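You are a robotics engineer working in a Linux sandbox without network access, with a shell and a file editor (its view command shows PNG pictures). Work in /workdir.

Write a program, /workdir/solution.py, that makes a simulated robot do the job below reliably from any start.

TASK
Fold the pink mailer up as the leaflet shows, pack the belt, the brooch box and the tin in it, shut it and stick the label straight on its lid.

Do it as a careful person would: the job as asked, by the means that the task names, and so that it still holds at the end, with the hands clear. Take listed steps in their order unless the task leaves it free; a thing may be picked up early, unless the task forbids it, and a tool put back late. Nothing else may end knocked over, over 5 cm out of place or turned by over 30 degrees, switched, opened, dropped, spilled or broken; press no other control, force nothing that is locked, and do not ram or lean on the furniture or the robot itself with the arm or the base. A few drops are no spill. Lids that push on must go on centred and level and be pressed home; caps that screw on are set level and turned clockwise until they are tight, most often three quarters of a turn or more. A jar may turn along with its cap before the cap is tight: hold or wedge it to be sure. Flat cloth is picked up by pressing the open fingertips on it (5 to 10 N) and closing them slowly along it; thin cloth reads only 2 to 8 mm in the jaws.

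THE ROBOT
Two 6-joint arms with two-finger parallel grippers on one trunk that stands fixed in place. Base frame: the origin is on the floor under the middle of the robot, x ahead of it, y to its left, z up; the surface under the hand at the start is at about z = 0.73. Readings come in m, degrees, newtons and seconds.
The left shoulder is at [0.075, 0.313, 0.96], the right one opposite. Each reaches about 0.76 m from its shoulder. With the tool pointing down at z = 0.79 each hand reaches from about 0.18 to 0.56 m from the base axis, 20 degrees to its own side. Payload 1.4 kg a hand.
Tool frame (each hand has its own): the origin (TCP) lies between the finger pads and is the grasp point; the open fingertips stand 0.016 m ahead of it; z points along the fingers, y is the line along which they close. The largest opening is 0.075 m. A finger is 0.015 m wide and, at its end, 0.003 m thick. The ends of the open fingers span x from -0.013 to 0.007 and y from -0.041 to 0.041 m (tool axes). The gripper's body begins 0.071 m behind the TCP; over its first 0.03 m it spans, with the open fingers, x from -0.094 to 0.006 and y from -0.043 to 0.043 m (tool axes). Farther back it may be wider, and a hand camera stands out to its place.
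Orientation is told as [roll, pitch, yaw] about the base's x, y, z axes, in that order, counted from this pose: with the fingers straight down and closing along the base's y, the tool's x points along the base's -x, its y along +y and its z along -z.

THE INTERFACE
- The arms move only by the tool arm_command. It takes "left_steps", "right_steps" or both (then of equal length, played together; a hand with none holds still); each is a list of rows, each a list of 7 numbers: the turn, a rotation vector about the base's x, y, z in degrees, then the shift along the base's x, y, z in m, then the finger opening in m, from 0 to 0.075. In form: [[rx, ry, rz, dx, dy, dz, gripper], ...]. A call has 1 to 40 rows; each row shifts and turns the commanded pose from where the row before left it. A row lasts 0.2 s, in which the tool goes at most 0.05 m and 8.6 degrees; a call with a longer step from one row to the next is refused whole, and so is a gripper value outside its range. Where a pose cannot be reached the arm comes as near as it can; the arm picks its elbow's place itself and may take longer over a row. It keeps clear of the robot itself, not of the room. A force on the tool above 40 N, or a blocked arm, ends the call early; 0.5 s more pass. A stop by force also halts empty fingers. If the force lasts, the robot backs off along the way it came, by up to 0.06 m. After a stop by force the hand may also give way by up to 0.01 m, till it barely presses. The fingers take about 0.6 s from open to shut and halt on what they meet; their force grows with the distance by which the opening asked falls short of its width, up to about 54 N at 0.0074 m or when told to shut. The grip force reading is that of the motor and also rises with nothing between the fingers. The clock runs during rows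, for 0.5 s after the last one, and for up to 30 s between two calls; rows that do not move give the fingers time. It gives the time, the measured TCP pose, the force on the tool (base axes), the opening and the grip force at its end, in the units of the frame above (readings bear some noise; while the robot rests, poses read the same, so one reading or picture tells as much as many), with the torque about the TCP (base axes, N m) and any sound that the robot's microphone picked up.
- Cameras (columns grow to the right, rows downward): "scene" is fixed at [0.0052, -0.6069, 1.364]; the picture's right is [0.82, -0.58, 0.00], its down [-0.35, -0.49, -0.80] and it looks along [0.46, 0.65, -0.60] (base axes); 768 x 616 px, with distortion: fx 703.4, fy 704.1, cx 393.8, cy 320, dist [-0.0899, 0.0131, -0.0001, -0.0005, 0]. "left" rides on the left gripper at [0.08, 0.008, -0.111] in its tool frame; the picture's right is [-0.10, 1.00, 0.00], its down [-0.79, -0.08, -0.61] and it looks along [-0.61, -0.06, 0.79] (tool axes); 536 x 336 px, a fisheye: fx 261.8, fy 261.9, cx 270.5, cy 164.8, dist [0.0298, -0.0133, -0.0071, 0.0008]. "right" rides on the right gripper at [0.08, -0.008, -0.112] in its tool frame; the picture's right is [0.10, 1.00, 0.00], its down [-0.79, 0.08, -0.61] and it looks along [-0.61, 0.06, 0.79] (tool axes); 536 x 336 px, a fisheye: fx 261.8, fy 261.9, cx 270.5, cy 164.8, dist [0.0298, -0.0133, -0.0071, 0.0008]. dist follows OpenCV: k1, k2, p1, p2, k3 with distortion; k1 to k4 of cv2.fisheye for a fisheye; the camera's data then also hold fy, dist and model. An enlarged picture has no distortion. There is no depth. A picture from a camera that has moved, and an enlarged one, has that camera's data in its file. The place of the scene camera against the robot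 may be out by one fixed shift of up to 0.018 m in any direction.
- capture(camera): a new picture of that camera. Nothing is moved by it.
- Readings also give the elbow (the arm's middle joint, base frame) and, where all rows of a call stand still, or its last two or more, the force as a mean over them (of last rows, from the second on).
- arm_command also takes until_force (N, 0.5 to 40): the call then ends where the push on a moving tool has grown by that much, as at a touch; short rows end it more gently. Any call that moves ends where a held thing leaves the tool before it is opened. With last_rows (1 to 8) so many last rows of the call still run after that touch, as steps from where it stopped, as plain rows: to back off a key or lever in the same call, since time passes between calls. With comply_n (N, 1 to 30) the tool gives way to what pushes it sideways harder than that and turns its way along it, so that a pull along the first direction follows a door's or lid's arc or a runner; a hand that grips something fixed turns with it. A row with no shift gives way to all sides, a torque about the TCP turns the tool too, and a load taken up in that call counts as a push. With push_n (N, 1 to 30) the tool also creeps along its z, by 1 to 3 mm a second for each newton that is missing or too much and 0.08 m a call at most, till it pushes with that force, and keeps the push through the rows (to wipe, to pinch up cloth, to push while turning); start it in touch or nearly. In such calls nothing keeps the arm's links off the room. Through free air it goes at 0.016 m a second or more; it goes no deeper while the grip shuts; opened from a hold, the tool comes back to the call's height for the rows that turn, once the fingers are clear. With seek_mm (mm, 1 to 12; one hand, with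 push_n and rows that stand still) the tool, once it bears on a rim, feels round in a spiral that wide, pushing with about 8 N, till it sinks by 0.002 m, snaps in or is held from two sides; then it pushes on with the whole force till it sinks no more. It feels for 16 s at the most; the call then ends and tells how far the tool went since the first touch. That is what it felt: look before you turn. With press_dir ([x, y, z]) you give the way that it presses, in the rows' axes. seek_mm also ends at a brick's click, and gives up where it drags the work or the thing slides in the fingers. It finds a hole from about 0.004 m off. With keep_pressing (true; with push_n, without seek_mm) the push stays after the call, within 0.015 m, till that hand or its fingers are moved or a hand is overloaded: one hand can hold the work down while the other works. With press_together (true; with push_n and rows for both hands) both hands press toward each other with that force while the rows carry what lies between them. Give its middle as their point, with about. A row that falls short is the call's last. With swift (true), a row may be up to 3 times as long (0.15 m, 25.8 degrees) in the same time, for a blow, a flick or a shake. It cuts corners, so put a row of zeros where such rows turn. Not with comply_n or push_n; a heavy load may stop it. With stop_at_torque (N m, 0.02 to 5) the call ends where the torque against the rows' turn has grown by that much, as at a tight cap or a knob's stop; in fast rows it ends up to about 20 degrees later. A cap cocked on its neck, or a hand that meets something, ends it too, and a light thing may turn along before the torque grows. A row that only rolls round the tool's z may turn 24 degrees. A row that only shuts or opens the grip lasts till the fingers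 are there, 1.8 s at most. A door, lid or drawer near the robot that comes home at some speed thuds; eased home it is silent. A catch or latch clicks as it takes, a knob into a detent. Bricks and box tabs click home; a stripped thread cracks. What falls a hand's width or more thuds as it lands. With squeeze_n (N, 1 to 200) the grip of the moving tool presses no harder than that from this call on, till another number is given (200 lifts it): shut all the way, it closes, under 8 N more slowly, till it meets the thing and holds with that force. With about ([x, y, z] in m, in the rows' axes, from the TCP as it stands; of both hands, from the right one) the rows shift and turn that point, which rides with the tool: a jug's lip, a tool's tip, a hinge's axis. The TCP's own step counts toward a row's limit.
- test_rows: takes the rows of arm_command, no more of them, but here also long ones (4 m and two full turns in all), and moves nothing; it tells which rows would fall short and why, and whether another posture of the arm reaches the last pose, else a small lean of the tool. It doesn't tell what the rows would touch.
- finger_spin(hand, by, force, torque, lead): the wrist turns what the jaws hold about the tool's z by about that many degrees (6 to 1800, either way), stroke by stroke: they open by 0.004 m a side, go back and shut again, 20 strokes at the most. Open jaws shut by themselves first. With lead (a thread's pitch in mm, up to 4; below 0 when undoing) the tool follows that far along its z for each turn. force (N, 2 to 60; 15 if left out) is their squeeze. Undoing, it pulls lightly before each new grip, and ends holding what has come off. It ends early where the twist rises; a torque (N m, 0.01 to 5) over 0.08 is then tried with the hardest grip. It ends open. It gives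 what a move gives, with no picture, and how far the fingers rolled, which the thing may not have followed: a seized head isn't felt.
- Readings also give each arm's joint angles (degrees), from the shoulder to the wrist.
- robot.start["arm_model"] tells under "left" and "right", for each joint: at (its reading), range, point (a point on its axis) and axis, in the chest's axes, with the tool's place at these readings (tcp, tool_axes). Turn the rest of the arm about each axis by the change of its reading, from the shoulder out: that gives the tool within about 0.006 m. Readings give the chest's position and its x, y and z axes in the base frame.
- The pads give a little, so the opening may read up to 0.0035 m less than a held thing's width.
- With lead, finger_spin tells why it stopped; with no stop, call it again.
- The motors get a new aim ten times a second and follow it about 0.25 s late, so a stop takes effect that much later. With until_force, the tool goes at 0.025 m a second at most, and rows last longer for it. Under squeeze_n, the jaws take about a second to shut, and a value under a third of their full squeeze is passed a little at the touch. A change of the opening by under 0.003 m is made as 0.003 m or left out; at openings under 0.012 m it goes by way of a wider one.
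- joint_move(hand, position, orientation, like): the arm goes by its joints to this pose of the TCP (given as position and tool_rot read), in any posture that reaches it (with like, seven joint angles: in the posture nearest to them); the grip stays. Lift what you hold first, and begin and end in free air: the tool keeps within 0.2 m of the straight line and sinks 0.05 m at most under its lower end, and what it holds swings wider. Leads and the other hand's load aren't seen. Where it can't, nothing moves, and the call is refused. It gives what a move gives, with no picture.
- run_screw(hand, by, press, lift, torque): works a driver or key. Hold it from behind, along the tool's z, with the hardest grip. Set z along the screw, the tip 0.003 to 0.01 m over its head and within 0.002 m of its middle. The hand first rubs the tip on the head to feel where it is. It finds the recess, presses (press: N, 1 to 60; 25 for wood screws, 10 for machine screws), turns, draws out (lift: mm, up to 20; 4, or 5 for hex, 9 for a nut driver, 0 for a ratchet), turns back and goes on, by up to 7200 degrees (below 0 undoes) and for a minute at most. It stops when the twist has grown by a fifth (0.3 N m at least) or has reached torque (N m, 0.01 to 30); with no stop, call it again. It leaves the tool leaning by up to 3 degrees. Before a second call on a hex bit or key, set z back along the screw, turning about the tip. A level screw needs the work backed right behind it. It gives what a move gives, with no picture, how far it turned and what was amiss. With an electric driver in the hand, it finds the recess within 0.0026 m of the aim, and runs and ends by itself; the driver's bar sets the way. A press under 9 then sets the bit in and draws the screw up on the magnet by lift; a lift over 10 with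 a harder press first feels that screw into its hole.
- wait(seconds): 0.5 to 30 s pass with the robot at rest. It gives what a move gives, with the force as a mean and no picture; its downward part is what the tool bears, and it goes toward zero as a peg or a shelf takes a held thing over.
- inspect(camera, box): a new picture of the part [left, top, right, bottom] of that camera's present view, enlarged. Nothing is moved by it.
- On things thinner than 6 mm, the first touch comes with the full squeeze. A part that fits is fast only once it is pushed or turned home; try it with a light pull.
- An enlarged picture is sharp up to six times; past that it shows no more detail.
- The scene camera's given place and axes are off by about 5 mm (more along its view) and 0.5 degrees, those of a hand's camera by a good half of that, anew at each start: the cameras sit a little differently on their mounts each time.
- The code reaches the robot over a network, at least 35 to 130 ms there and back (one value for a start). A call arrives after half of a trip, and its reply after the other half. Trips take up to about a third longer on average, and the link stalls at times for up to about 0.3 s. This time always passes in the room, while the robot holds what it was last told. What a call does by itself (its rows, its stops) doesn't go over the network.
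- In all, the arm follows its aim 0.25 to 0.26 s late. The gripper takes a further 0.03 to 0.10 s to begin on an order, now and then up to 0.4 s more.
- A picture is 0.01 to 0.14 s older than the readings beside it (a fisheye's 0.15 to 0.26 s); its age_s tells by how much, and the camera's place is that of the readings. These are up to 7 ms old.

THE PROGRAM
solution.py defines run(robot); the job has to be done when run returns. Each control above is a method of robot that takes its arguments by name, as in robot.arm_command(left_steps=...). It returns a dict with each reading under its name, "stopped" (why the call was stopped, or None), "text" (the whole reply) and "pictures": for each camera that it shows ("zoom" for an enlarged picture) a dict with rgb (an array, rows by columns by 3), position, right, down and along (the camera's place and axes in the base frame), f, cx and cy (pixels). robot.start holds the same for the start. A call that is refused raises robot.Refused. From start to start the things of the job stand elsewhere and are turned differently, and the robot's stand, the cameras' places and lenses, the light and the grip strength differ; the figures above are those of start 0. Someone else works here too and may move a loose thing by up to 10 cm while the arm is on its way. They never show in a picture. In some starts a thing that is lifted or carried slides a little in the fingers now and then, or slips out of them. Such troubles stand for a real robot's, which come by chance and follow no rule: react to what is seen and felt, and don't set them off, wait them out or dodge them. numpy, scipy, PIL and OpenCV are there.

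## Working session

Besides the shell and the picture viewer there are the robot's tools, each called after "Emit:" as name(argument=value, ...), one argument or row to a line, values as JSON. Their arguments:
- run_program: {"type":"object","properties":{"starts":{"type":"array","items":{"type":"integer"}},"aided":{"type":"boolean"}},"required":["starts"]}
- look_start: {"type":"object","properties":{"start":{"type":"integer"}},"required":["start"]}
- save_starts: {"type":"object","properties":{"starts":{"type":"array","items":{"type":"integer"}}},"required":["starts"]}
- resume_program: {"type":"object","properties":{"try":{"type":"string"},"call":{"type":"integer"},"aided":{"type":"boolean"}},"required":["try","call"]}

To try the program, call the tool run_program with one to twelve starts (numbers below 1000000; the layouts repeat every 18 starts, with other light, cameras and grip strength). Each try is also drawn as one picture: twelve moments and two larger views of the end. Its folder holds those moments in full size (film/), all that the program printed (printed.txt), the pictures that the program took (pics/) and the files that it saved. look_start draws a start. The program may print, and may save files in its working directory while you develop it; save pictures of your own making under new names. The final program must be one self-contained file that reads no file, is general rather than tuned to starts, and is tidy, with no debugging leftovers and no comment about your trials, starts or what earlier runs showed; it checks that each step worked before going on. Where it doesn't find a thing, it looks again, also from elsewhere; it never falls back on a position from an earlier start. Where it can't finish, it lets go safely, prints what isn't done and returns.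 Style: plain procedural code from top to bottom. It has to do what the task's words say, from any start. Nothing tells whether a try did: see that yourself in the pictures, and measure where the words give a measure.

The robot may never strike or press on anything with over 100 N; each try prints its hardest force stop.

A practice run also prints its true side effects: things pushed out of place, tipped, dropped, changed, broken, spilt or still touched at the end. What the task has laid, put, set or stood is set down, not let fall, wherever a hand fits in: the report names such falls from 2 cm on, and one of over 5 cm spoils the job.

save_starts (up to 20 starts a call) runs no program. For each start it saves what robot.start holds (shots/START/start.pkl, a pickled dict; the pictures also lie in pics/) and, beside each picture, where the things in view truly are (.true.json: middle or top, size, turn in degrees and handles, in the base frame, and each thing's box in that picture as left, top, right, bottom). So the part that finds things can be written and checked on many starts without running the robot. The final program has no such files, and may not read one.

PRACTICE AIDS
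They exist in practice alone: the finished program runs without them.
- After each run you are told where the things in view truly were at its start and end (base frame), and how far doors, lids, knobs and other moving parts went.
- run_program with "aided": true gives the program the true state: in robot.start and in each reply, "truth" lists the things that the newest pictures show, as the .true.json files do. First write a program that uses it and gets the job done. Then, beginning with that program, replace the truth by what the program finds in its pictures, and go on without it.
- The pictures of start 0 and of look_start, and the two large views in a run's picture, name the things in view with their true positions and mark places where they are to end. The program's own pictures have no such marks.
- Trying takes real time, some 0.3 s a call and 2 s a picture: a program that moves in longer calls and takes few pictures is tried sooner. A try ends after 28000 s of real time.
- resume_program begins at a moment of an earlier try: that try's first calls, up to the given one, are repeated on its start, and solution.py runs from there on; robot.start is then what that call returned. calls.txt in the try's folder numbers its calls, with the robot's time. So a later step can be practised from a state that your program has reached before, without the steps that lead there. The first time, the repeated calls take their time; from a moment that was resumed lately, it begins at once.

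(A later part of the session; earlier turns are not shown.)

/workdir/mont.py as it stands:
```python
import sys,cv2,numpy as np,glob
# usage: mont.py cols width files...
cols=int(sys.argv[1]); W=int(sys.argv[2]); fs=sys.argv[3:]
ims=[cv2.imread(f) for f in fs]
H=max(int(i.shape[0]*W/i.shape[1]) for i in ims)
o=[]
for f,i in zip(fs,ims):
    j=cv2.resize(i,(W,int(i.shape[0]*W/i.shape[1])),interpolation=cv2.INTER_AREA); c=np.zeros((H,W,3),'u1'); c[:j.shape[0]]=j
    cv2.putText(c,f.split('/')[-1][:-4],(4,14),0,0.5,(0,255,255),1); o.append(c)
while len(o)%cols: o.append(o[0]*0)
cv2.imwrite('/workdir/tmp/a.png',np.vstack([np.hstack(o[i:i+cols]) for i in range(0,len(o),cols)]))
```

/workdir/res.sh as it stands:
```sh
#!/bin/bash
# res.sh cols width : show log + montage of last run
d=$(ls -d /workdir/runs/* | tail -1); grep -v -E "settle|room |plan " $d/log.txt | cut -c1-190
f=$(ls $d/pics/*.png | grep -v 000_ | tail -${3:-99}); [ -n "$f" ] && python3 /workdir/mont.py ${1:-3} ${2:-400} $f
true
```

```bash
cd /workdir; cat exp2.py; cat src/60_moves.py; ./res.sh 4 380 12 | sed -E 's/ ([lr](be|fe|iw|ow|wt)|fw)=-?[0-9]+//g' | tail -70
```

```text
THINGS={}
def press_home(hand):
    s=SIDE[hand]
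    move({hand:[astride(s,16,0,83,18),astride(s,11,20,83,18)]},speed=3,push=4,rest=2,squeeze_n=200); closeup(); show(hand,'home')
def pack(name,width,tilt,X,Y,push=0,square=False):
    hand='left'; place,yaw=THINGS[name]
    R=slanted(tilt,90); ahead=along_mailer(0,1,0); lift=6.0
    spins=[wrap(yaw-MAILER['yaw']+a) for a in (0,180)] if square else sorted(range(-180,180,15),key=abs)
    def pick(a):
        T=turn(a*UP); w=pose(place+lift*UP+T@ahead*tilt/12,T@R,75)
        return [shifted(w,50*UP),w]
    tray=ROOM.pop('tray'); path=roomiest(hand,[pick(a) for a in spins]); ROOM['tray']=tray
    travel(hand,path[0],rest=0); move({hand:shifted(path[1],18*UP)},speed=12); settle(hand); snap(hand)
    move({hand:path[1]},speed=4,rest=0); held=shifted(path[1],gap=width,shut=0)
    move({hand:held},rest=5,squeeze_n=20); snap(hand); show(hand,f'grip {read_gap(hand):.1f} {STATE["reply"].get(hand+"_grasp_force")}')
    move({hand:shifted(held,45*UP)},speed=10,rest=0)
    down=dict(held,p=on_mailer(X,Y+tilt/12,CARD+lift),R=R)
    travel(hand,shifted(down,along_mailer(0,-8,85)),bulk=24); settle(hand); snap(hand); show(hand,f'over {read_gap(hand):.1f}')
    move({hand:[shifted(down,55*UP),shifted(down,8*UP)]},speed=8,rest=0); move({hand:shifted(down,-1*UP,force=-2*UP)},speed=2,push=1); snap(hand); show(hand,'down'); things()
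    free=pose(down['p'],R,width+6)
    move({hand:[free,free,shifted(free,24*UP)]},speed=6,rest=0,squeeze_n=200)
    if push:
        s=np.sign(push); w=pose(on_mailer(X-s*(width/2+11),Y+tilt/12,CARD+30),R)
        end=shifted(w,along_mailer(push-X+s*8,0,-23))
        move({hand:[shifted(free,24*UP,gap=0),w]},speed=10,rest=0); move({hand:[shifted(w,-23*UP),end]},speed=5); snap(hand); show(hand,'pushed')
        move({hand:shifted(end,along_mailer(-s*6,0,0))},rest=0)
    move({hand:shifted(ARM[hand]['aim'],along_mailer(0,-6,65))},speed=12,rest=0); snap(hand); things()
def things():
    T=truth(); note(*[f"{n}{in_mailer(1000*vec(*T[n]['centre'])).round()} {T[n]['yaw']:.0f} t{T[n]['tilt']}" for n in('belt','brooch box','tin') if n in T])
def find_things():
    T=truth(STATE['robot'].start)
    for n in('belt','brooch box','tin'):
        THINGS[n]=(1000*vec(*T[n]['centre'])+T0.get('d',0)*vec(1,1,0)-vec(0,0,8+730-MAILER['place'][2]),T[n]['yaw'])
def s_pack():
    find_things()
    pack('belt',52,36,-20,20,-47); pack('brooch box',50,38,20,24,46,True); pack('tin',46,23,0,-12); travel(L,home(L)); sync(); closeup(130); things()
def sweep(hand,name,at,top,lead,dwell=3,count=13):
    knots=lead+[at(a) for a in np.linspace(0,top,count)]
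    path=plan(hand,knots); n=len(lead)
    travel(hand,path[0],rest=0); move({hand:path[1:n]},speed=8,rest=0)
    move({hand:path[n:n+count//2]},speed=8); closeup(); show(hand,name)
    move({hand:path[n+count//2:]},speed=8); pause(dwell); closeup(); show(hand,name)
    return [slack(w) for w in path[:n+count//2-1:-1]]
def on_panel(name,x,y):
    R,t=folded()[name]; return in_mailer(R@vec(x,y,0)+t)
def panel_axes(name):
    return (turn(-MAILER['yaw']*UP)@folded()[name][0]).T
def pinch_lid(hand):
    s=SIDE[hand]; X,U,N=panel_axes('lid')
    def path(pitch,y,flip):
        R=tool(-s*cos(pitch)*X-sin(pitch)*U,flip*U); w=pose(on_mailer(*on_panel('lid',s*63,y)),R,36)
        return [shifted(w,-82*R[:,2]),shifted(w,-40*R[:,2]),w]
    bare={k:v for k,v in folded({'tuck':100}).items() if k not in('lid',hand+' lid wing')}
    p=roomiest(hand,[path(pitch,y,f) for pitch,y in((22,146),(30,145),(38,143)) for f in (1,-1)],[bare])
    travel(hand,p[0],rest=0); settle(hand); move({hand:p[1:]},speed=10); settle(hand)
    move({hand:shifted(p[2],gap=3.0,shut=0)},rest=3,squeeze_n=200); closeup(); show(hand,f'pinched {read_gap(hand):.1f}')
    return p
def fold_tuck(hand,top=176):
    s=SIDE[hand]; X,U,N=panel_axes('lid'); hinge=on_panel('lid',s*40,218.5)
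    def at(a,r=46,away=0,F=3.0,rise=0):
        out,push=cos(a)*U+sin(a)*N,-sin(a)*U+cos(a)*N
        return knot(hinge+r*out-(1.5+away)*push+rise*s*X,push,{'tuck':a},F*push,only=POINTING@push>-0.5,panel='tuck')
    back=sweep(hand,'tuck',at,top,[at(0,75,18,0,30),at(0,44,15,0)])
    move({hand:back+[shifted(back[-1],along_mailer(s*15,0,30))]},speed=12,rest=0)
    MAILER['folds']['tuck']=97
def fold_wing(hand,top=170,give=0):
    s=SIDE[hand]; name=hand+' lid wing'; X,U,N=panel_axes('lid'); X=s*X; hinge=on_panel('lid',s*77.5,163)
    def at(a,r=42,away=0,F=1.9,rise=0):
        out,push=cos(a)*X+sin(a)*N,-sin(a)*X+cos(a)*N
        return knot(hinge+r*out-(1.5+away)*push+rise*UP+give*F/1.9*cos(a)*N,push,{name:a},F*push,only=POINTING@push>-0.5,panel=name)
    back=sweep(hand,name,at,top,[at(0,70,15,0,20),at(0,60,14,0),at(0,44,12,0)])
    move({hand:back+[shifted(back[-1],along_mailer(s*25,0,20))]},speed=12,rest=0)
    MAILER['folds'][name]=93
def s_tuck():
    STATE['p']=pinch_lid(Rr); fold_tuck(L); sync()
def s_lwing():
    fold_wing(L); sync()
    p=STATE['p']; move({Rr:[p[2],*p[::-1]]},speed=12,rest=0); sync()
def s_rwing():
    pinch_front(L); fold_wing(Rr,give=6); sync()
def shut_lid(hand):
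    s=SIDE[hand]; hinge=on_panel('lid',0,115); lean=MAILER['folds']['back wall']-90
    def d(a): return vec(0,-sin(a),cos(a))
    def stroke(side,flip,t0):
        def way(b,tilt,gap,force):
            j=d(90+tilt); R=tool(cos(side)*d(180+tilt)-s*sin(side)*vec(1,0,0),vec(flip*s,0,0))
            return pose(on_mailer(*(b+gap/2*j)),R,gap,along_mailer(*force))
        def both(lid,tuck,tilt,F=1.0,wide=0,rise=0):
            corner=hinge+103.5*d(lid); a=corner+32*d(lid+tuck)+1.5*d(lid+tuck-90); j=d(90+tilt); n=d(lid-90)
            gap=(1.5-(a-corner)@n)/(-j@n)
            return way(a-(gap+wide/2)*j+rise*UP,tilt,gap+wide,F*(2*d(lid+tuck+90)-1.5*n))
        def one(lid,tilt,gap,F=2.0): return way(hinge+80*d(lid)+1.5*d(lid-90),tilt,gap,F*d(lid+90))
        t=MAILER['folds']['tuck']
        return [both(0,t,t0,0,26,35),both(0,t,t0,0,26,4),both(0,t,t0)]+[both(l,np.interp(l,(0,45),(t,114)),np.interp(l,(0,60),(t0,30))) for l in (10,20,30,40,50,58,64,68)]+[one(70,12,55),one(74,0,66),one(82,0,66),one(90,0,66),one(90,0,66,8)]
    path=roomiest(hand,[stroke(sd,f,t0) for t0 in (-14,-6) for sd in (0,15,30) for f in (1,-1)],[])
    travel(hand,path[0],rest=0); move({hand:path[1]},speed=8); settle(hand)
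    for a,b in((2,5),(5,8),(8,11),(11,13),(13,16)):
        move({hand:path[a:b]},speed=7,push=2); h=heard(); closeup(); show(hand,f'lid {read_gap(hand):.1f} {h}')
    let_go(hand,40); MAILER['folds']['lid']=90
def s_shut():
    unpinch(L); travel(L,home(L)); sync(); shut_lid(Rr); travel(Rr,home(Rr)); sync(); closeup(130); things()
STEPS=STEPS+[s_pack,s_tuck,s_lwing,s_rwing,s_shut]


# ---------------------------------------------------------------- ways of handling the card

def tool(z, x):
    """Tool axes from directions in the mailer's frame."""
    return axes(along_mailer(*z), along_mailer(*x))


def slanted(tilt, heading, roll=0.0):
    """Tool axes that point down and, by the tilt, along a heading in the mailer's frame (0 is X, 90 is Y)."""
    out = vec(cos(heading), sin(heading), 0)
    R = tool(sin(tilt) * out - cos(tilt) * UP, -out)
    return turn(roll * R[:, 2]) @ R


def overhang(R, thickness=3.0):
    """How far the lowest corner of a fingertip lies under the middle of its end."""
    return 4.0 * abs(R[2, 0]) + thickness * abs(R[2, 1])


def shifted(way, shift=(0, 0, 0), **changes):
    return {**way, "p": way["p"] + shift, **changes}


def slack(way, rise=0.0):
    return shifted(way, rise * UP, force=np.zeros(3))


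def land(hand, way):
    """From above a place, come down gently and then press as the waypoint says."""
    move({hand: slack(way, 5)}, speed=8, rest=0)
    move({hand: [slack(way, -1.5), shifted(way, force=-4 * UP)]}, speed=1.5, push=1, rest=0)
    return move({hand: way}, push=3)


def press_on(hand, way, force):
    travel(hand, slack(way, 25), rest=0)
    land(hand, shifted(way, force=-force * UP))
    show(hand, "press")  #dev


def let_go(hand, rise=25):
    way = ARM[hand]["aim"]
    move({hand: [slack(way), slack(way, 8), slack(way, rise)]}, speed=10, rest=0)


def hold(hand, spots, beside, folds, force=18.0, gaps=(60, 40, 0)):
    """Press the mailer down at one of some spots, out of the way of the other hand and of the coming folds."""
    best, least = None, np.inf
    for rank, gap in enumerate(gaps):
        level = (np.abs(JAW_LINE[:, 2]) < 0.02) | (gap == 0)
        for x, y in spots:
            k = knot((x, y, CARD), -UP, [{}, *folds], -force * UP, gap, only=level & (POINTING[:, 2] < -0.55))
            stances, cost, _ = knot_costs(hand, k, beside)
            way = knot_pose(k, stances)
            cost = cost + crowding(hand, slack(way, 25), k["shapes"][:1], beside[:1]) + 60 * rank
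            cost = cost + 0.01 * np.degrees(np.arccos(-POINTING[stances, 2])) ** 2
            if len(cost) and cost.min() < least:
                best, least = knot_pose(k, stances[cost.argmin()]), cost.min()
    note("hold", hand, least)  #dev
    if best is None:
        raise Failed(f"there is no room for the {hand} hand to hold the mailer")
    press_on(hand, best, force)
649 ===== 12 s_tuck
668 pinched 2.3 r aim [63.  56.6 90.5] is [62.5 55.7 90.5] M[359 -22 732] -90 t0 bw=90 llw=1 l=-1 rlw=1 tf=1
675 tuck l aim [-40.   15.4 184.1] is [-36.1  36.7 192.4] M[353 -21 731] -88 t0 bw=90 llw=1 l=1 rlw=2 tf=20
679 tuck l aim [-40.   47.7 120.7] is [-29.2  75.1 149.1] M[354 -20 732] -89 t0 bw=90 llw=1 rlw=2 tf=54
682 sync M[345 -17 732] -88 t0 bw=90 llw=1 l=-1 rlw=2 tf=34
682 ===== 13 s_lwing
691 left lid wing l aim [-96.6  16.8 111.2] is [-93.7  16.8 108.9] M[346 -18 732] -88 t0 bw=90 llw=74 l=-2 rlw=2
695 left lid wing l aim [-37.   42.2 110.7] is [-35.5  45.3 109.8] M[353 -18 732] -91 t0 llw=156 l=-2 tf=29
698 sync M[353 -18 732] -90 t0 bw=90 llw=90 l=-2 tf=29
701 sync M[353 -18 731] -90 t0 llw=90 l=-1 tf=29
701 ===== 14 s_rwing
718 pinched 2.7 l aim [-38. -54.  36.] is [-38.7 -53.   36.3] M[354 -18 732] -91 t0 bw=90 llw=90 l=-1
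727 right lid wing r aim [ 95.9  15.5 111.5] is [ 97.2  32.3 113.2] M[353 -18 733] -91 t2 llw=90 l=11 rlw=18
731 right lid wing r aim [ 36.9  50.  110.6] is [ 65.1  80.3 122.5] M[359  -9 731] -86 t0 l=-4 rlw=80 tf=28
734 sync M[351 -14 732] -91 t0 bw=91 llw=89 rlw=46
734 ===== 15 s_shut
741 sync M[351 -14 731] -91 t0 bw=91 llw=89 l=2 rlw=47 tf=28
754 lid 31.9  r aim [  0.    1.3 164.9] is [  1.5  -9.1 167.7] M[342 -14 731] -94 t0 bw=91 llw=89 l=25 rlw=42 tf=51
757 lid 35.3  r aim [  0.  -20.6 105.8] is [ -5.7  -7.5 120.4] M[343 -13 731] -94 t0 bw=91 llw=89 l=28 rlw=37 tf=136
760 lid 38.8  r aim [  0.  -26.1  79.2] is [-10.4  -2.7 104.2] M[343 -13 731] -94 t0 bw=91 llw=89 l=30 rlw=32 tf=140
763 lid 66.5  r aim [  0.  -56.4  86. ] is [-12.1 -27.3 103.5] M[320 -10 731] -94 t0 bw=91 llw=89 l=18 rlw=35 tf=87
766 lid 66.5  r aim [  0. -60.  64.] is [-14.6 -22.6  94.7] M[319  -9 736] -94 t5 bw=90 llw=89 l=27 rlw=35 tf=92
768 STOP stopped in row 7 (right hand): the held thing left the tool; the commanded pose is now the measured one
771 sync M[ 203 -338  857] 179 t29 bw=90 llw=89 l=5 rlw=35 tf=102
772 belt[-46.  27. 106.] -133 t29 brooch box[ 23.  28. 143.] -179 t29 tin[-17.  -7. 127.] -177 t29
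772 ===== 16 
```

View /workdir/runs/056_start13/film.png

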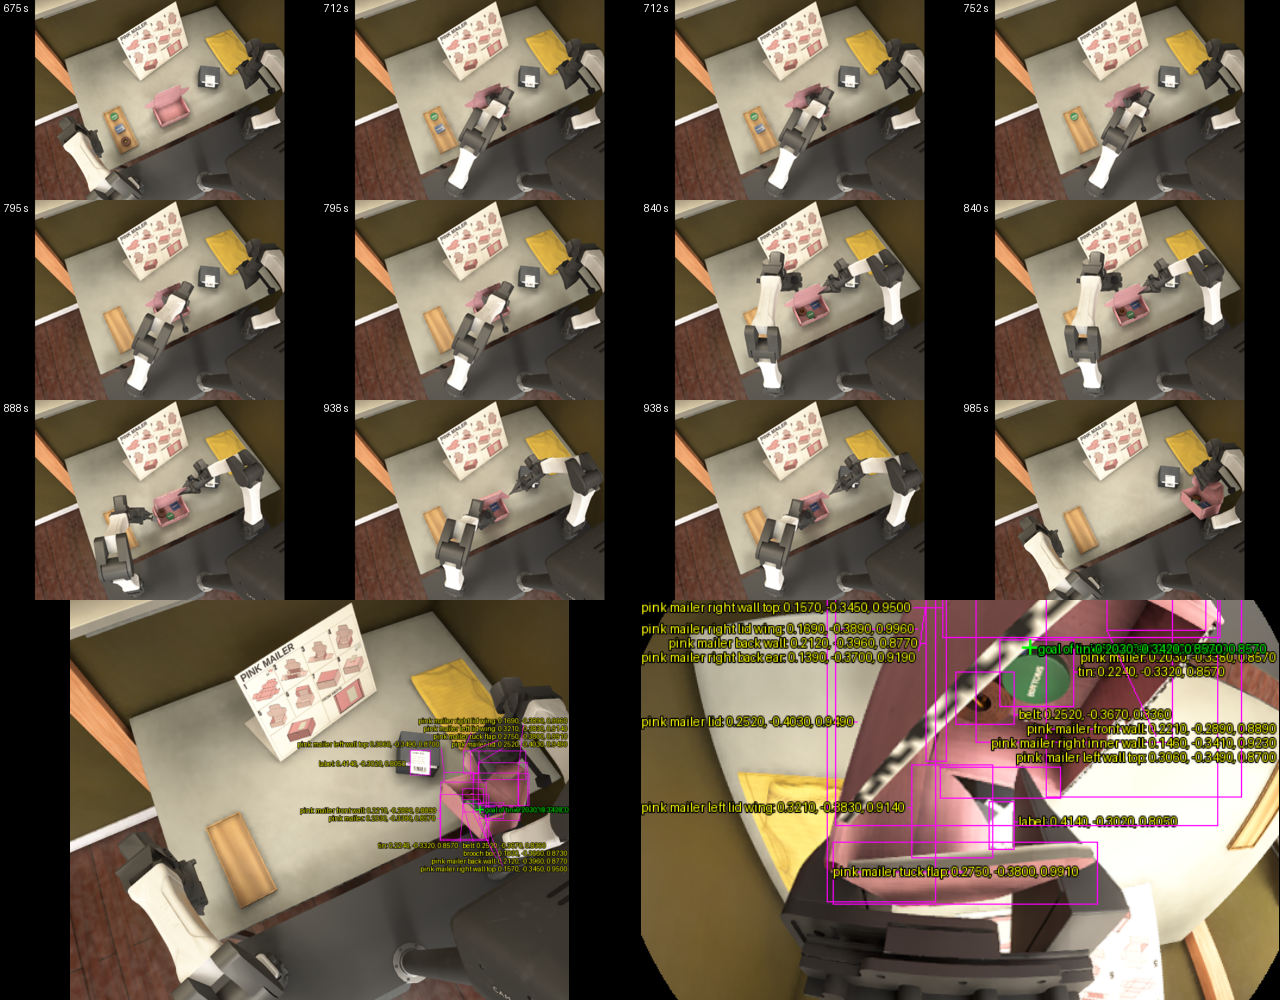

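```bash
cd /workdir; cat res.sh; ls runs/056_start13/ runs/056_start13/pics | head -60; cat src/20_motion.py; cat src/10_geometry.py
```

```text
#!/bin/bash
# res.sh cols width : show log + montage of last run
d=$(ls -d /workdir/runs/* | tail -1); grep -v -E "settle|room |plan " $d/log.txt | cut -c1-190
f=$(ls $d/pics/*.png | grep -v 000_ | tail -${3:-99}); [ -n "$f" ] && python3 /workdir/mont.py ${1:-3} ${2:-400} $f
true
runs/056_start13/:
calls.txt
film
film.png
log.txt
pics
printed.txt
replies.pkl
solution.py
state_649.pkl
state_682.pkl
state_701.pkl
state_734.pkl
state_772.pkl

runs/056_start13/pics:
711_zoom.json
711_zoom.png
730_zoom.json
730_zoom.png
738_zoom.json
738_zoom.png
742_zoom.json
742_zoom.png
745_zoom.json
745_zoom.png
754_zoom.json
754_zoom.png
758_zoom.json
758_zoom.png
762_zoom.json
762_zoom.png
765_zoom.json
765_zoom.png
782_zoom.json
782_zoom.png
791_zoom.json
791_zoom.png
795_zoom.json
795_zoom.png
799_zoom.json
799_zoom.png
806_zoom.json
806_zoom.png
819_zoom.json
819_zoom.png
822_zoom.json
822_zoom.png
825_zoom.json
825_zoom.png
828_zoom.json
828_zoom.png
831_zoom.json
831_zoom.png
836_zoom.json
836_zoom.png
837_zoom.json
837_zoom.png


# ---------------------------------------------------------------- moving the arms
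# Paths are planned for the true fingertips. The commands differ from them by the calibrated
# errors of the joints, by what the soft joints need to push with a given force, and by their friction.

ARM = {}
# Rows: the joints' offsets, their sag for each N m, and the shift and turn of the camera on its mount.
USUAL_ERRORS = np.array([[0] * 6, [0, 0.06, 0.07, 0.45, 0.4, 0], [0] * 6], float)
ERROR_SPREAD = np.array([[2] * 6, [0, 0.03, 0.05, 0.2, 0.2, 0], [3, 3, 3, 0.3, 0.3, 0.3]])
FLEX = vec(0.06, 0.06, 0.07, 0.45, 0.4, 0.4)             # degrees a N m by which the links give, unseen by the motors
FRICTION = vec(0.2, 0.45, 0.4, 0.35, 0.25, 0.25)       # degrees by which a joint trails its command
MOST_LAG = vec(7.5, 7.5, 7.5, 11, 11, 11)                # degrees by which a command may lead a joint


def start_arms(robot):
    STATE.update(robot=robot, reply=robot.start)
    for hand in HANDS:
        ARM[hand] = dict(zip(("offset", "sag", "mount"), USUAL_ERRORS))
        restart_arm(hand, 1000 * robot.start[hand + "_finger_gap"])


def pose(p, R, gap=0.0, force=(0, 0, 0), finger=0):
    """A waypoint. With finger +1 or -1, p is the end of that finger's pad instead of the middle."""
    return dict(p=np.asarray(p, float) - finger * gap / 2 * R[..., 1], R=R, gap=float(gap),
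                force=np.asarray(force, float), finger=finger)


def read_pose(hand):
    reply = STATE["reply"]
    R = Rotation.from_euler("xyz", reply[hand + "_tool_rot"], degrees=True).as_matrix() @ TOOL_DOWN
    return 1000 * vec(*reply[hand + "_position"]) + TIP * R[:, 2], R


def read_joints(hand):
    return inverse(hand, *read_pose(hand))[0]


def joint_error(hand, q, load=0.0):
    """By how much the joints truly stand off their readings, while they push with these torques."""
    return ARM[hand]["offset"] + ARM[hand]["sag"] * gravity_torque(hand, q) - FLEX * load


def true_pose(hand):
    q = read_joints(hand)
    return forward(hand, q + joint_error(hand, q, ARM[hand]["load"]))[:2]


def read_gap(hand):
    return 1000 * STATE["reply"][hand + "_finger_gap"]


def restart_arm(hand, gap):
    """Take the pose that the arm reads as the one it is commanded to, as after a stop."""
    ARM[hand].update(command=read_pose(hand), q=read_joints(hand), drift=np.zeros(6), trim=np.zeros(6), load=0.0)
    ARM[hand]["aim"] = pose(*true_pose(hand), min(gap, 75))


def between(a, b, t):
    w = {k: a[k] + t * (b[k] - a[k]) for k in ("p", "gap", "force", "finger")}
    return {**b, **w, "R": turn(t * rotvec(b["R"] @ a["R"].T)) @ a["R"]}


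def push_torque(hand, q, way):
    """The joints' torques for a waypoint's force; less if the arm would lag so far as to count as blocked."""
    contact = way["p"] + way["finger"] * way["gap"] / 2 * way["R"][..., 1]
    torque = np.degrees(way["force"] @ jacobian(hand, q, contact)[..., :3, :]) / 1000
    return torque / np.maximum(1, np.abs(torque / STIFFNESS / MOST_LAG).max(-1, keepdims=True))


def as_commanded(hand, way):
    """The pose that the robot is told for a waypoint, which is the one that its own guard looks at."""
    q = inverse(hand, way["p"], way["R"])[0]
    torque = push_torque(hand, q, way)
    return pose(*forward(hand, q - joint_error(hand, q, torque) + torque / STIFFNESS)[:2], way["gap"])


def rows_to(hand, way):
    """The rows of arm_command that take a hand to one waypoint close by."""
    arm = ARM[hand]
    q, margin = inverse(hand, way["p"], way["R"])
    if margin < 0:
        raise Failed(f"a place is out of the {hand} arm's reach")
    torque = push_torque(hand, q, way)
    q = q - joint_error(hand, q, torque)
    arm["drift"] = np.clip(arm["drift"] + (q - arm["q"]) / 0.25, -1, 1)
    arm["trim"] = arm["trim"] * np.exp(-np.abs(q - arm["q"]) / 3)
    p, R = forward(hand, q + torque / STIFFNESS + FRICTION * arm["drift"] + arm["trim"])[:2]
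    p0, R0 = arm["command"]
    shift = (p - TIP * R[:, 2]) - (p0 - TIP * R0[:, 2])
    arm.update(command=(p, R), aim=way, q=q, load=torque)
    return [*rotvec(R @ R0.T), *(shift / 1000), float(np.clip(way.get("shut", way["gap"]), 0, 75)) / 1000]


def send(rows, **options):
    """Play rows; those that are too long for the robot are split."""
    plan = {hand: [] for hand in rows}
    for step in zip(*rows.values()):
        parts = int(max(max(np.linalg.norm(r[:3]) / 8.4, np.linalg.norm(r[3:6]) / 0.048) for r in step)) + 1
        for hand, r in zip(rows, step):
            plan[hand] += [[float(v) / parts for v in r[:6]] + [r[6]]] * parts
    count = len(next(iter(plan.values())))
    for first in range(0, count, 40):
        steps = {hand + "_steps": r[first:first + 40] for hand, r in plan.items()}
        verdict = STATE["robot"].test_rows(**steps)["text"]
        if "fall short" in verdict:
            note("SHORT", verdict)  #dev
            raise Failed("the arms cannot make a move: " + verdict)
        STATE["reply"] = STATE["robot"].arm_command(**steps, **options)
        if STATE["reply"]["stopped"]:
            note("STOP", STATE["reply"]["stopped"])  #dev
            for hand in rows:
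                restart_arm(hand, ARM[hand]["aim"]["gap"])
            return False
    return True


def move(paths, speed=20.0, spin=6.0, push=4.0, rest=1, **options):
    """Lead one hand or both through waypoints, at so many mm, degrees and newtons a row. False if stopped."""
    paths = {hand: [ARM[hand]["aim"]] + (path if isinstance(path, list) else [path]) for hand, path in paths.items()}
    longest = max(map(len, paths.values()))
    paths = {hand: path + path[-1:] * (longest - len(path)) for hand, path in paths.items()}
    rows = {hand: [] for hand in paths}
    for i in range(1, longest):
        count = max(max(np.linalg.norm(path[i]["p"] - path[i - 1]["p"]) / speed,
                        np.linalg.norm(rotvec(path[i]["R"] @ path[i - 1]["R"].T)) / spin,
                        np.linalg.norm(path[i]["force"] - path[i - 1]["force"]) / push,
                        abs(path[i]["gap"] - path[i - 1]["gap"]) / 25) for path in paths.values())
        count = max(1, int(np.ceil(count - 1e-6)))
        for hand, path in paths.items():
            rows[hand] += [rows_to(hand, between(path[i - 1], path[i], (k + 1) / count)) for k in range(count)]
    for hand in rows:
        rows[hand] += [[0.0] * 6 + rows[hand][-1][6:]] * rest
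    return send(rows, **options)


def jump(hand, way):
    """Go by the joints to a pose in free air; this also tells the robot the exact command."""
    q = inverse(hand, way["p"], way["R"])[0]
    q = q - joint_error(hand, q)
    p, R = forward(hand, q)[:2]
    STATE["reply"] = STATE["robot"].joint_move(
        hand=hand, position=[float(v) for v in (p - TIP * R[:, 2]) / 1000],
        orientation=[float(v) for v in Rotation.from_matrix(R @ TOOL_DOWN).as_euler("xyz", degrees=True)],
        like=[float(v) for v in np.insert(q, 2, 0)])
    ARM[hand].update(command=(p, R), aim=dict(way, gap=ARM[hand]["aim"]["gap"]), q=q, drift=np.zeros(6), trim=np.zeros(6))


def settle(hand, tolerance=1.0):
    """In free air, nudge the joints until the fingertips are where they are meant to be."""
    arm = ARM[hand]
    for _ in range(4):
        lag = arm["q"] - read_joints(hand)
        slope = jacobian(hand, arm["q"])[:3]
        if np.linalg.norm(slope @ lag) < tolerance:
            break
        large = np.linalg.norm(slope * lag, axis=0) > tolerance / 2
        arm["trim"] = arm["trim"] + np.where(large & (lag * arm["drift"] > 0), lag, 0)
        arm["drift"] = np.where(large, np.sign(lag), arm["drift"])
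        send({hand: [rows_to(hand, arm["aim"])]})
    note("settle", hand, _, jacobian(hand, arm["q"])[:3] @ (arm["q"] - read_joints(hand)))  #dev
"""Fold a roll-end mailer, pack three things in it, shut it and label it.

Lengths are in millimetres and angles in degrees, except where the robot is spoken to.
The mailer's own frame has its origin on the table under the middle of its base,
X to the right, Y toward the lid and Z up.
"""
import cv2
import numpy as np
from scipy.optimize import least_squares
from scipy.spatial import ConvexHull
from scipy.spatial.transform import Rotation

HANDS = ("left", "right")
UP = np.array([0.0, 0.0, 1.0])
STATE = {}


class Failed(Exception):
    """A step did not work and cannot be mended."""


# ---------------------------------------------------------------- small geometry

def sin(a):
    return np.sin(np.radians(a))


def cos(a):
    return np.cos(np.radians(a))


def vec(*v):
    return np.array(v, float)


def unit(v):
    v = np.asarray(v, float)
    return v / np.linalg.norm(v, axis=-1, keepdims=True)


def dot(a, b):
    return (a * b).sum(-1, keepdims=True)


def cross(a, b):
    return a[..., [1, 2, 0]] * b[..., [2, 0, 1]] - a[..., [2, 0, 1]] * b[..., [1, 2, 0]]


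def angle_of(x, y):
    return np.degrees(np.arctan2(y, x))


def skew(v):
    return vec([0, -v[2], v[1]], [v[2], 0, -v[0]], [-v[1], v[0], 0])


def turn(rotvec):
    """Rotation matrix of a rotation vector."""
    angle = np.linalg.norm(rotvec)
    if angle < 1e-9:
        return np.eye(3)
    k = skew(np.asarray(rotvec, float) / angle)
    return np.eye(3) + sin(angle) * k + (1 - cos(angle)) * k @ k


def rotvec(R):
    return np.degrees(Rotation.from_matrix(R).as_rotvec())


def axes(z, x):
    """Tool axes with the fingers along z and the camera's side as near to x as can be."""
    z = unit(z)
    x = unit(x - z * dot(z, x))
    return np.stack([x, cross(z, x), z], -1)


def wrap(angle, period=360):
    return (angle + period / 2) % period - period / 2


# ---------------------------------------------------------------- the arms' kinematics
# A pose is that of the middle of the fingertips, which stand TIP ahead of the robot's TCP.
# These functions take one pose or an array of them.

TIP = 16.0
SIDE = {"left": -1, "right": 1}
SHOULDER = {"left": vec(60, 300, 960), "right": vec(60, -300, 960)}
UPPER_ARM, FOREARM, WRIST, HAND, ROLL_OFFSET, ELBOW_BEND = 264.0, 252.3, 74.0, 182.1, 44.5, 13.75
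JOINT_LOW = vec(-148, -88, ELBOW_BEND, -88, 2, -118)
JOINT_HIGH = vec(173, 118, 175, 88, 178, 118)
STIFFNESS = vec(80, 80, 80, 10, 10, 10) * np.pi / 180      # N m a degree
TOOL_DOWN = np.diag([-1.0, 1.0, -1.0])


def forward(hand, q):
    """Fingertip position, tool axes, joint axes and joint points at the joint angles q."""
    s = SIDE[hand]
    q = np.split(q, 6, -1)
    out = cos(s * q[0]) * (1, 0, 0) + sin(s * q[0]) * (0, 1, 0)
    across = cross(UP, out)
    a1 = 90 - q[1]
    a2 = a1 - q[2] + ELBOW_BEND
    a3 = a2 - q[3] - ELBOW_BEND
    shoulder = SHOULDER[hand] + 20 * out
    elbow = shoulder + UPPER_ARM * (cos(a1) * out + sin(a1) * UP)
    wrist = elbow + FOREARM * (cos(a2) * out + sin(a2) * UP)
    link = cos(a3) * out + sin(a3) * UP
    centre = wrist + WRIST * link
    k = cross(link, across)
    z = cos(s * (90 - q[4])) * link + sin(s * (90 - q[4])) * across
    x = -cos(s * q[5]) * k - sin(s * q[5]) * cross(z, k)
    return (centre + HAND * z + ROLL_OFFSET * x, np.stack([x, cross(z, x), z], -1),
            np.stack([s * UP + 0 * z, across, across, across, -s * k, s * z], -2),
            np.stack([SHOULDER[hand] + 0 * z, shoulder, elbow, wrist, centre, centre], -2))


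def inverse(hand, p, R):
    """Joint angles for a pose, and how far they keep from their limits (below 0: out of reach)."""
    s = SIDE[hand]
    x, z = R[..., 0], R[..., 2]
    centre = p - HAND * z - ROLL_OFFSET * x - SHOULDER[hand]
    out = unit(centre * (1, 1, 0))
    across = cross(UP, out)
    link = unit(z - across * dot(z, across))
    wrist = centre - WRIST * link
    r, h = dot(wrist, out) - 20, wrist[..., 2:]
    span = np.hypot(r, h)
    bend = np.arccos(np.clip((UPPER_ARM ** 2 + span ** 2 - FOREARM ** 2) / (2 * UPPER_ARM * span), -1, 1))
    a1 = angle_of(r, h) + np.degrees(bend)
    a2 = angle_of(r - UPPER_ARM * cos(a1), h - UPPER_ARM * sin(a1))
    a3 = angle_of(dot(link, out), link[..., 2:])
    k = cross(link, across)
    q = np.concatenate([s * angle_of(out[..., :1], out[..., 1:2]), 90 - a1, a1 - a2 + ELBOW_BEND,
                        wrap(a2 - a3 - ELBOW_BEND), 90 - s * angle_of(dot(z, link), dot(z, across)),
                        s * angle_of(-dot(x, k), -dot(x, cross(z, k)))], -1)
    return q, np.concatenate([q - JOINT_LOW, JOINT_HIGH - q, UPPER_ARM + FOREARM - span], -1).min(-1)


def jacobian(hand, q, point=None):
    """Shift (mm) and turn (degrees) of a point on the tool for a degree of each joint."""
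    p, _, joint_axes, points = forward(hand, q)
    levers = (p if point is None else point)[..., None, :] - points
    return np.concatenate([np.radians(cross(joint_axes, levers)), joint_axes], -1).swapaxes(-1, -2)


def gravity_torque(hand, q):
    """Rough torque (N m) that the arm's own weight puts on each joint."""
    _, R, joint_axes, points = forward(hand, q)
    centres = (points + np.roll(points, -1, -2)) / 2
    centres[..., 5, :] = points[..., 5, :] + R @ vec(10, 0, 70)
    borne = np.triu(np.ones((6, 6))) * 9.81 * vec(0, 1.2, 1.0, 0.45, 0.35, 0.7)
    levers = borne @ centres - borne.sum(1)[:, None] * points
    return dot(cross(levers, -UP), joint_axes)[..., 0] / 1000
```

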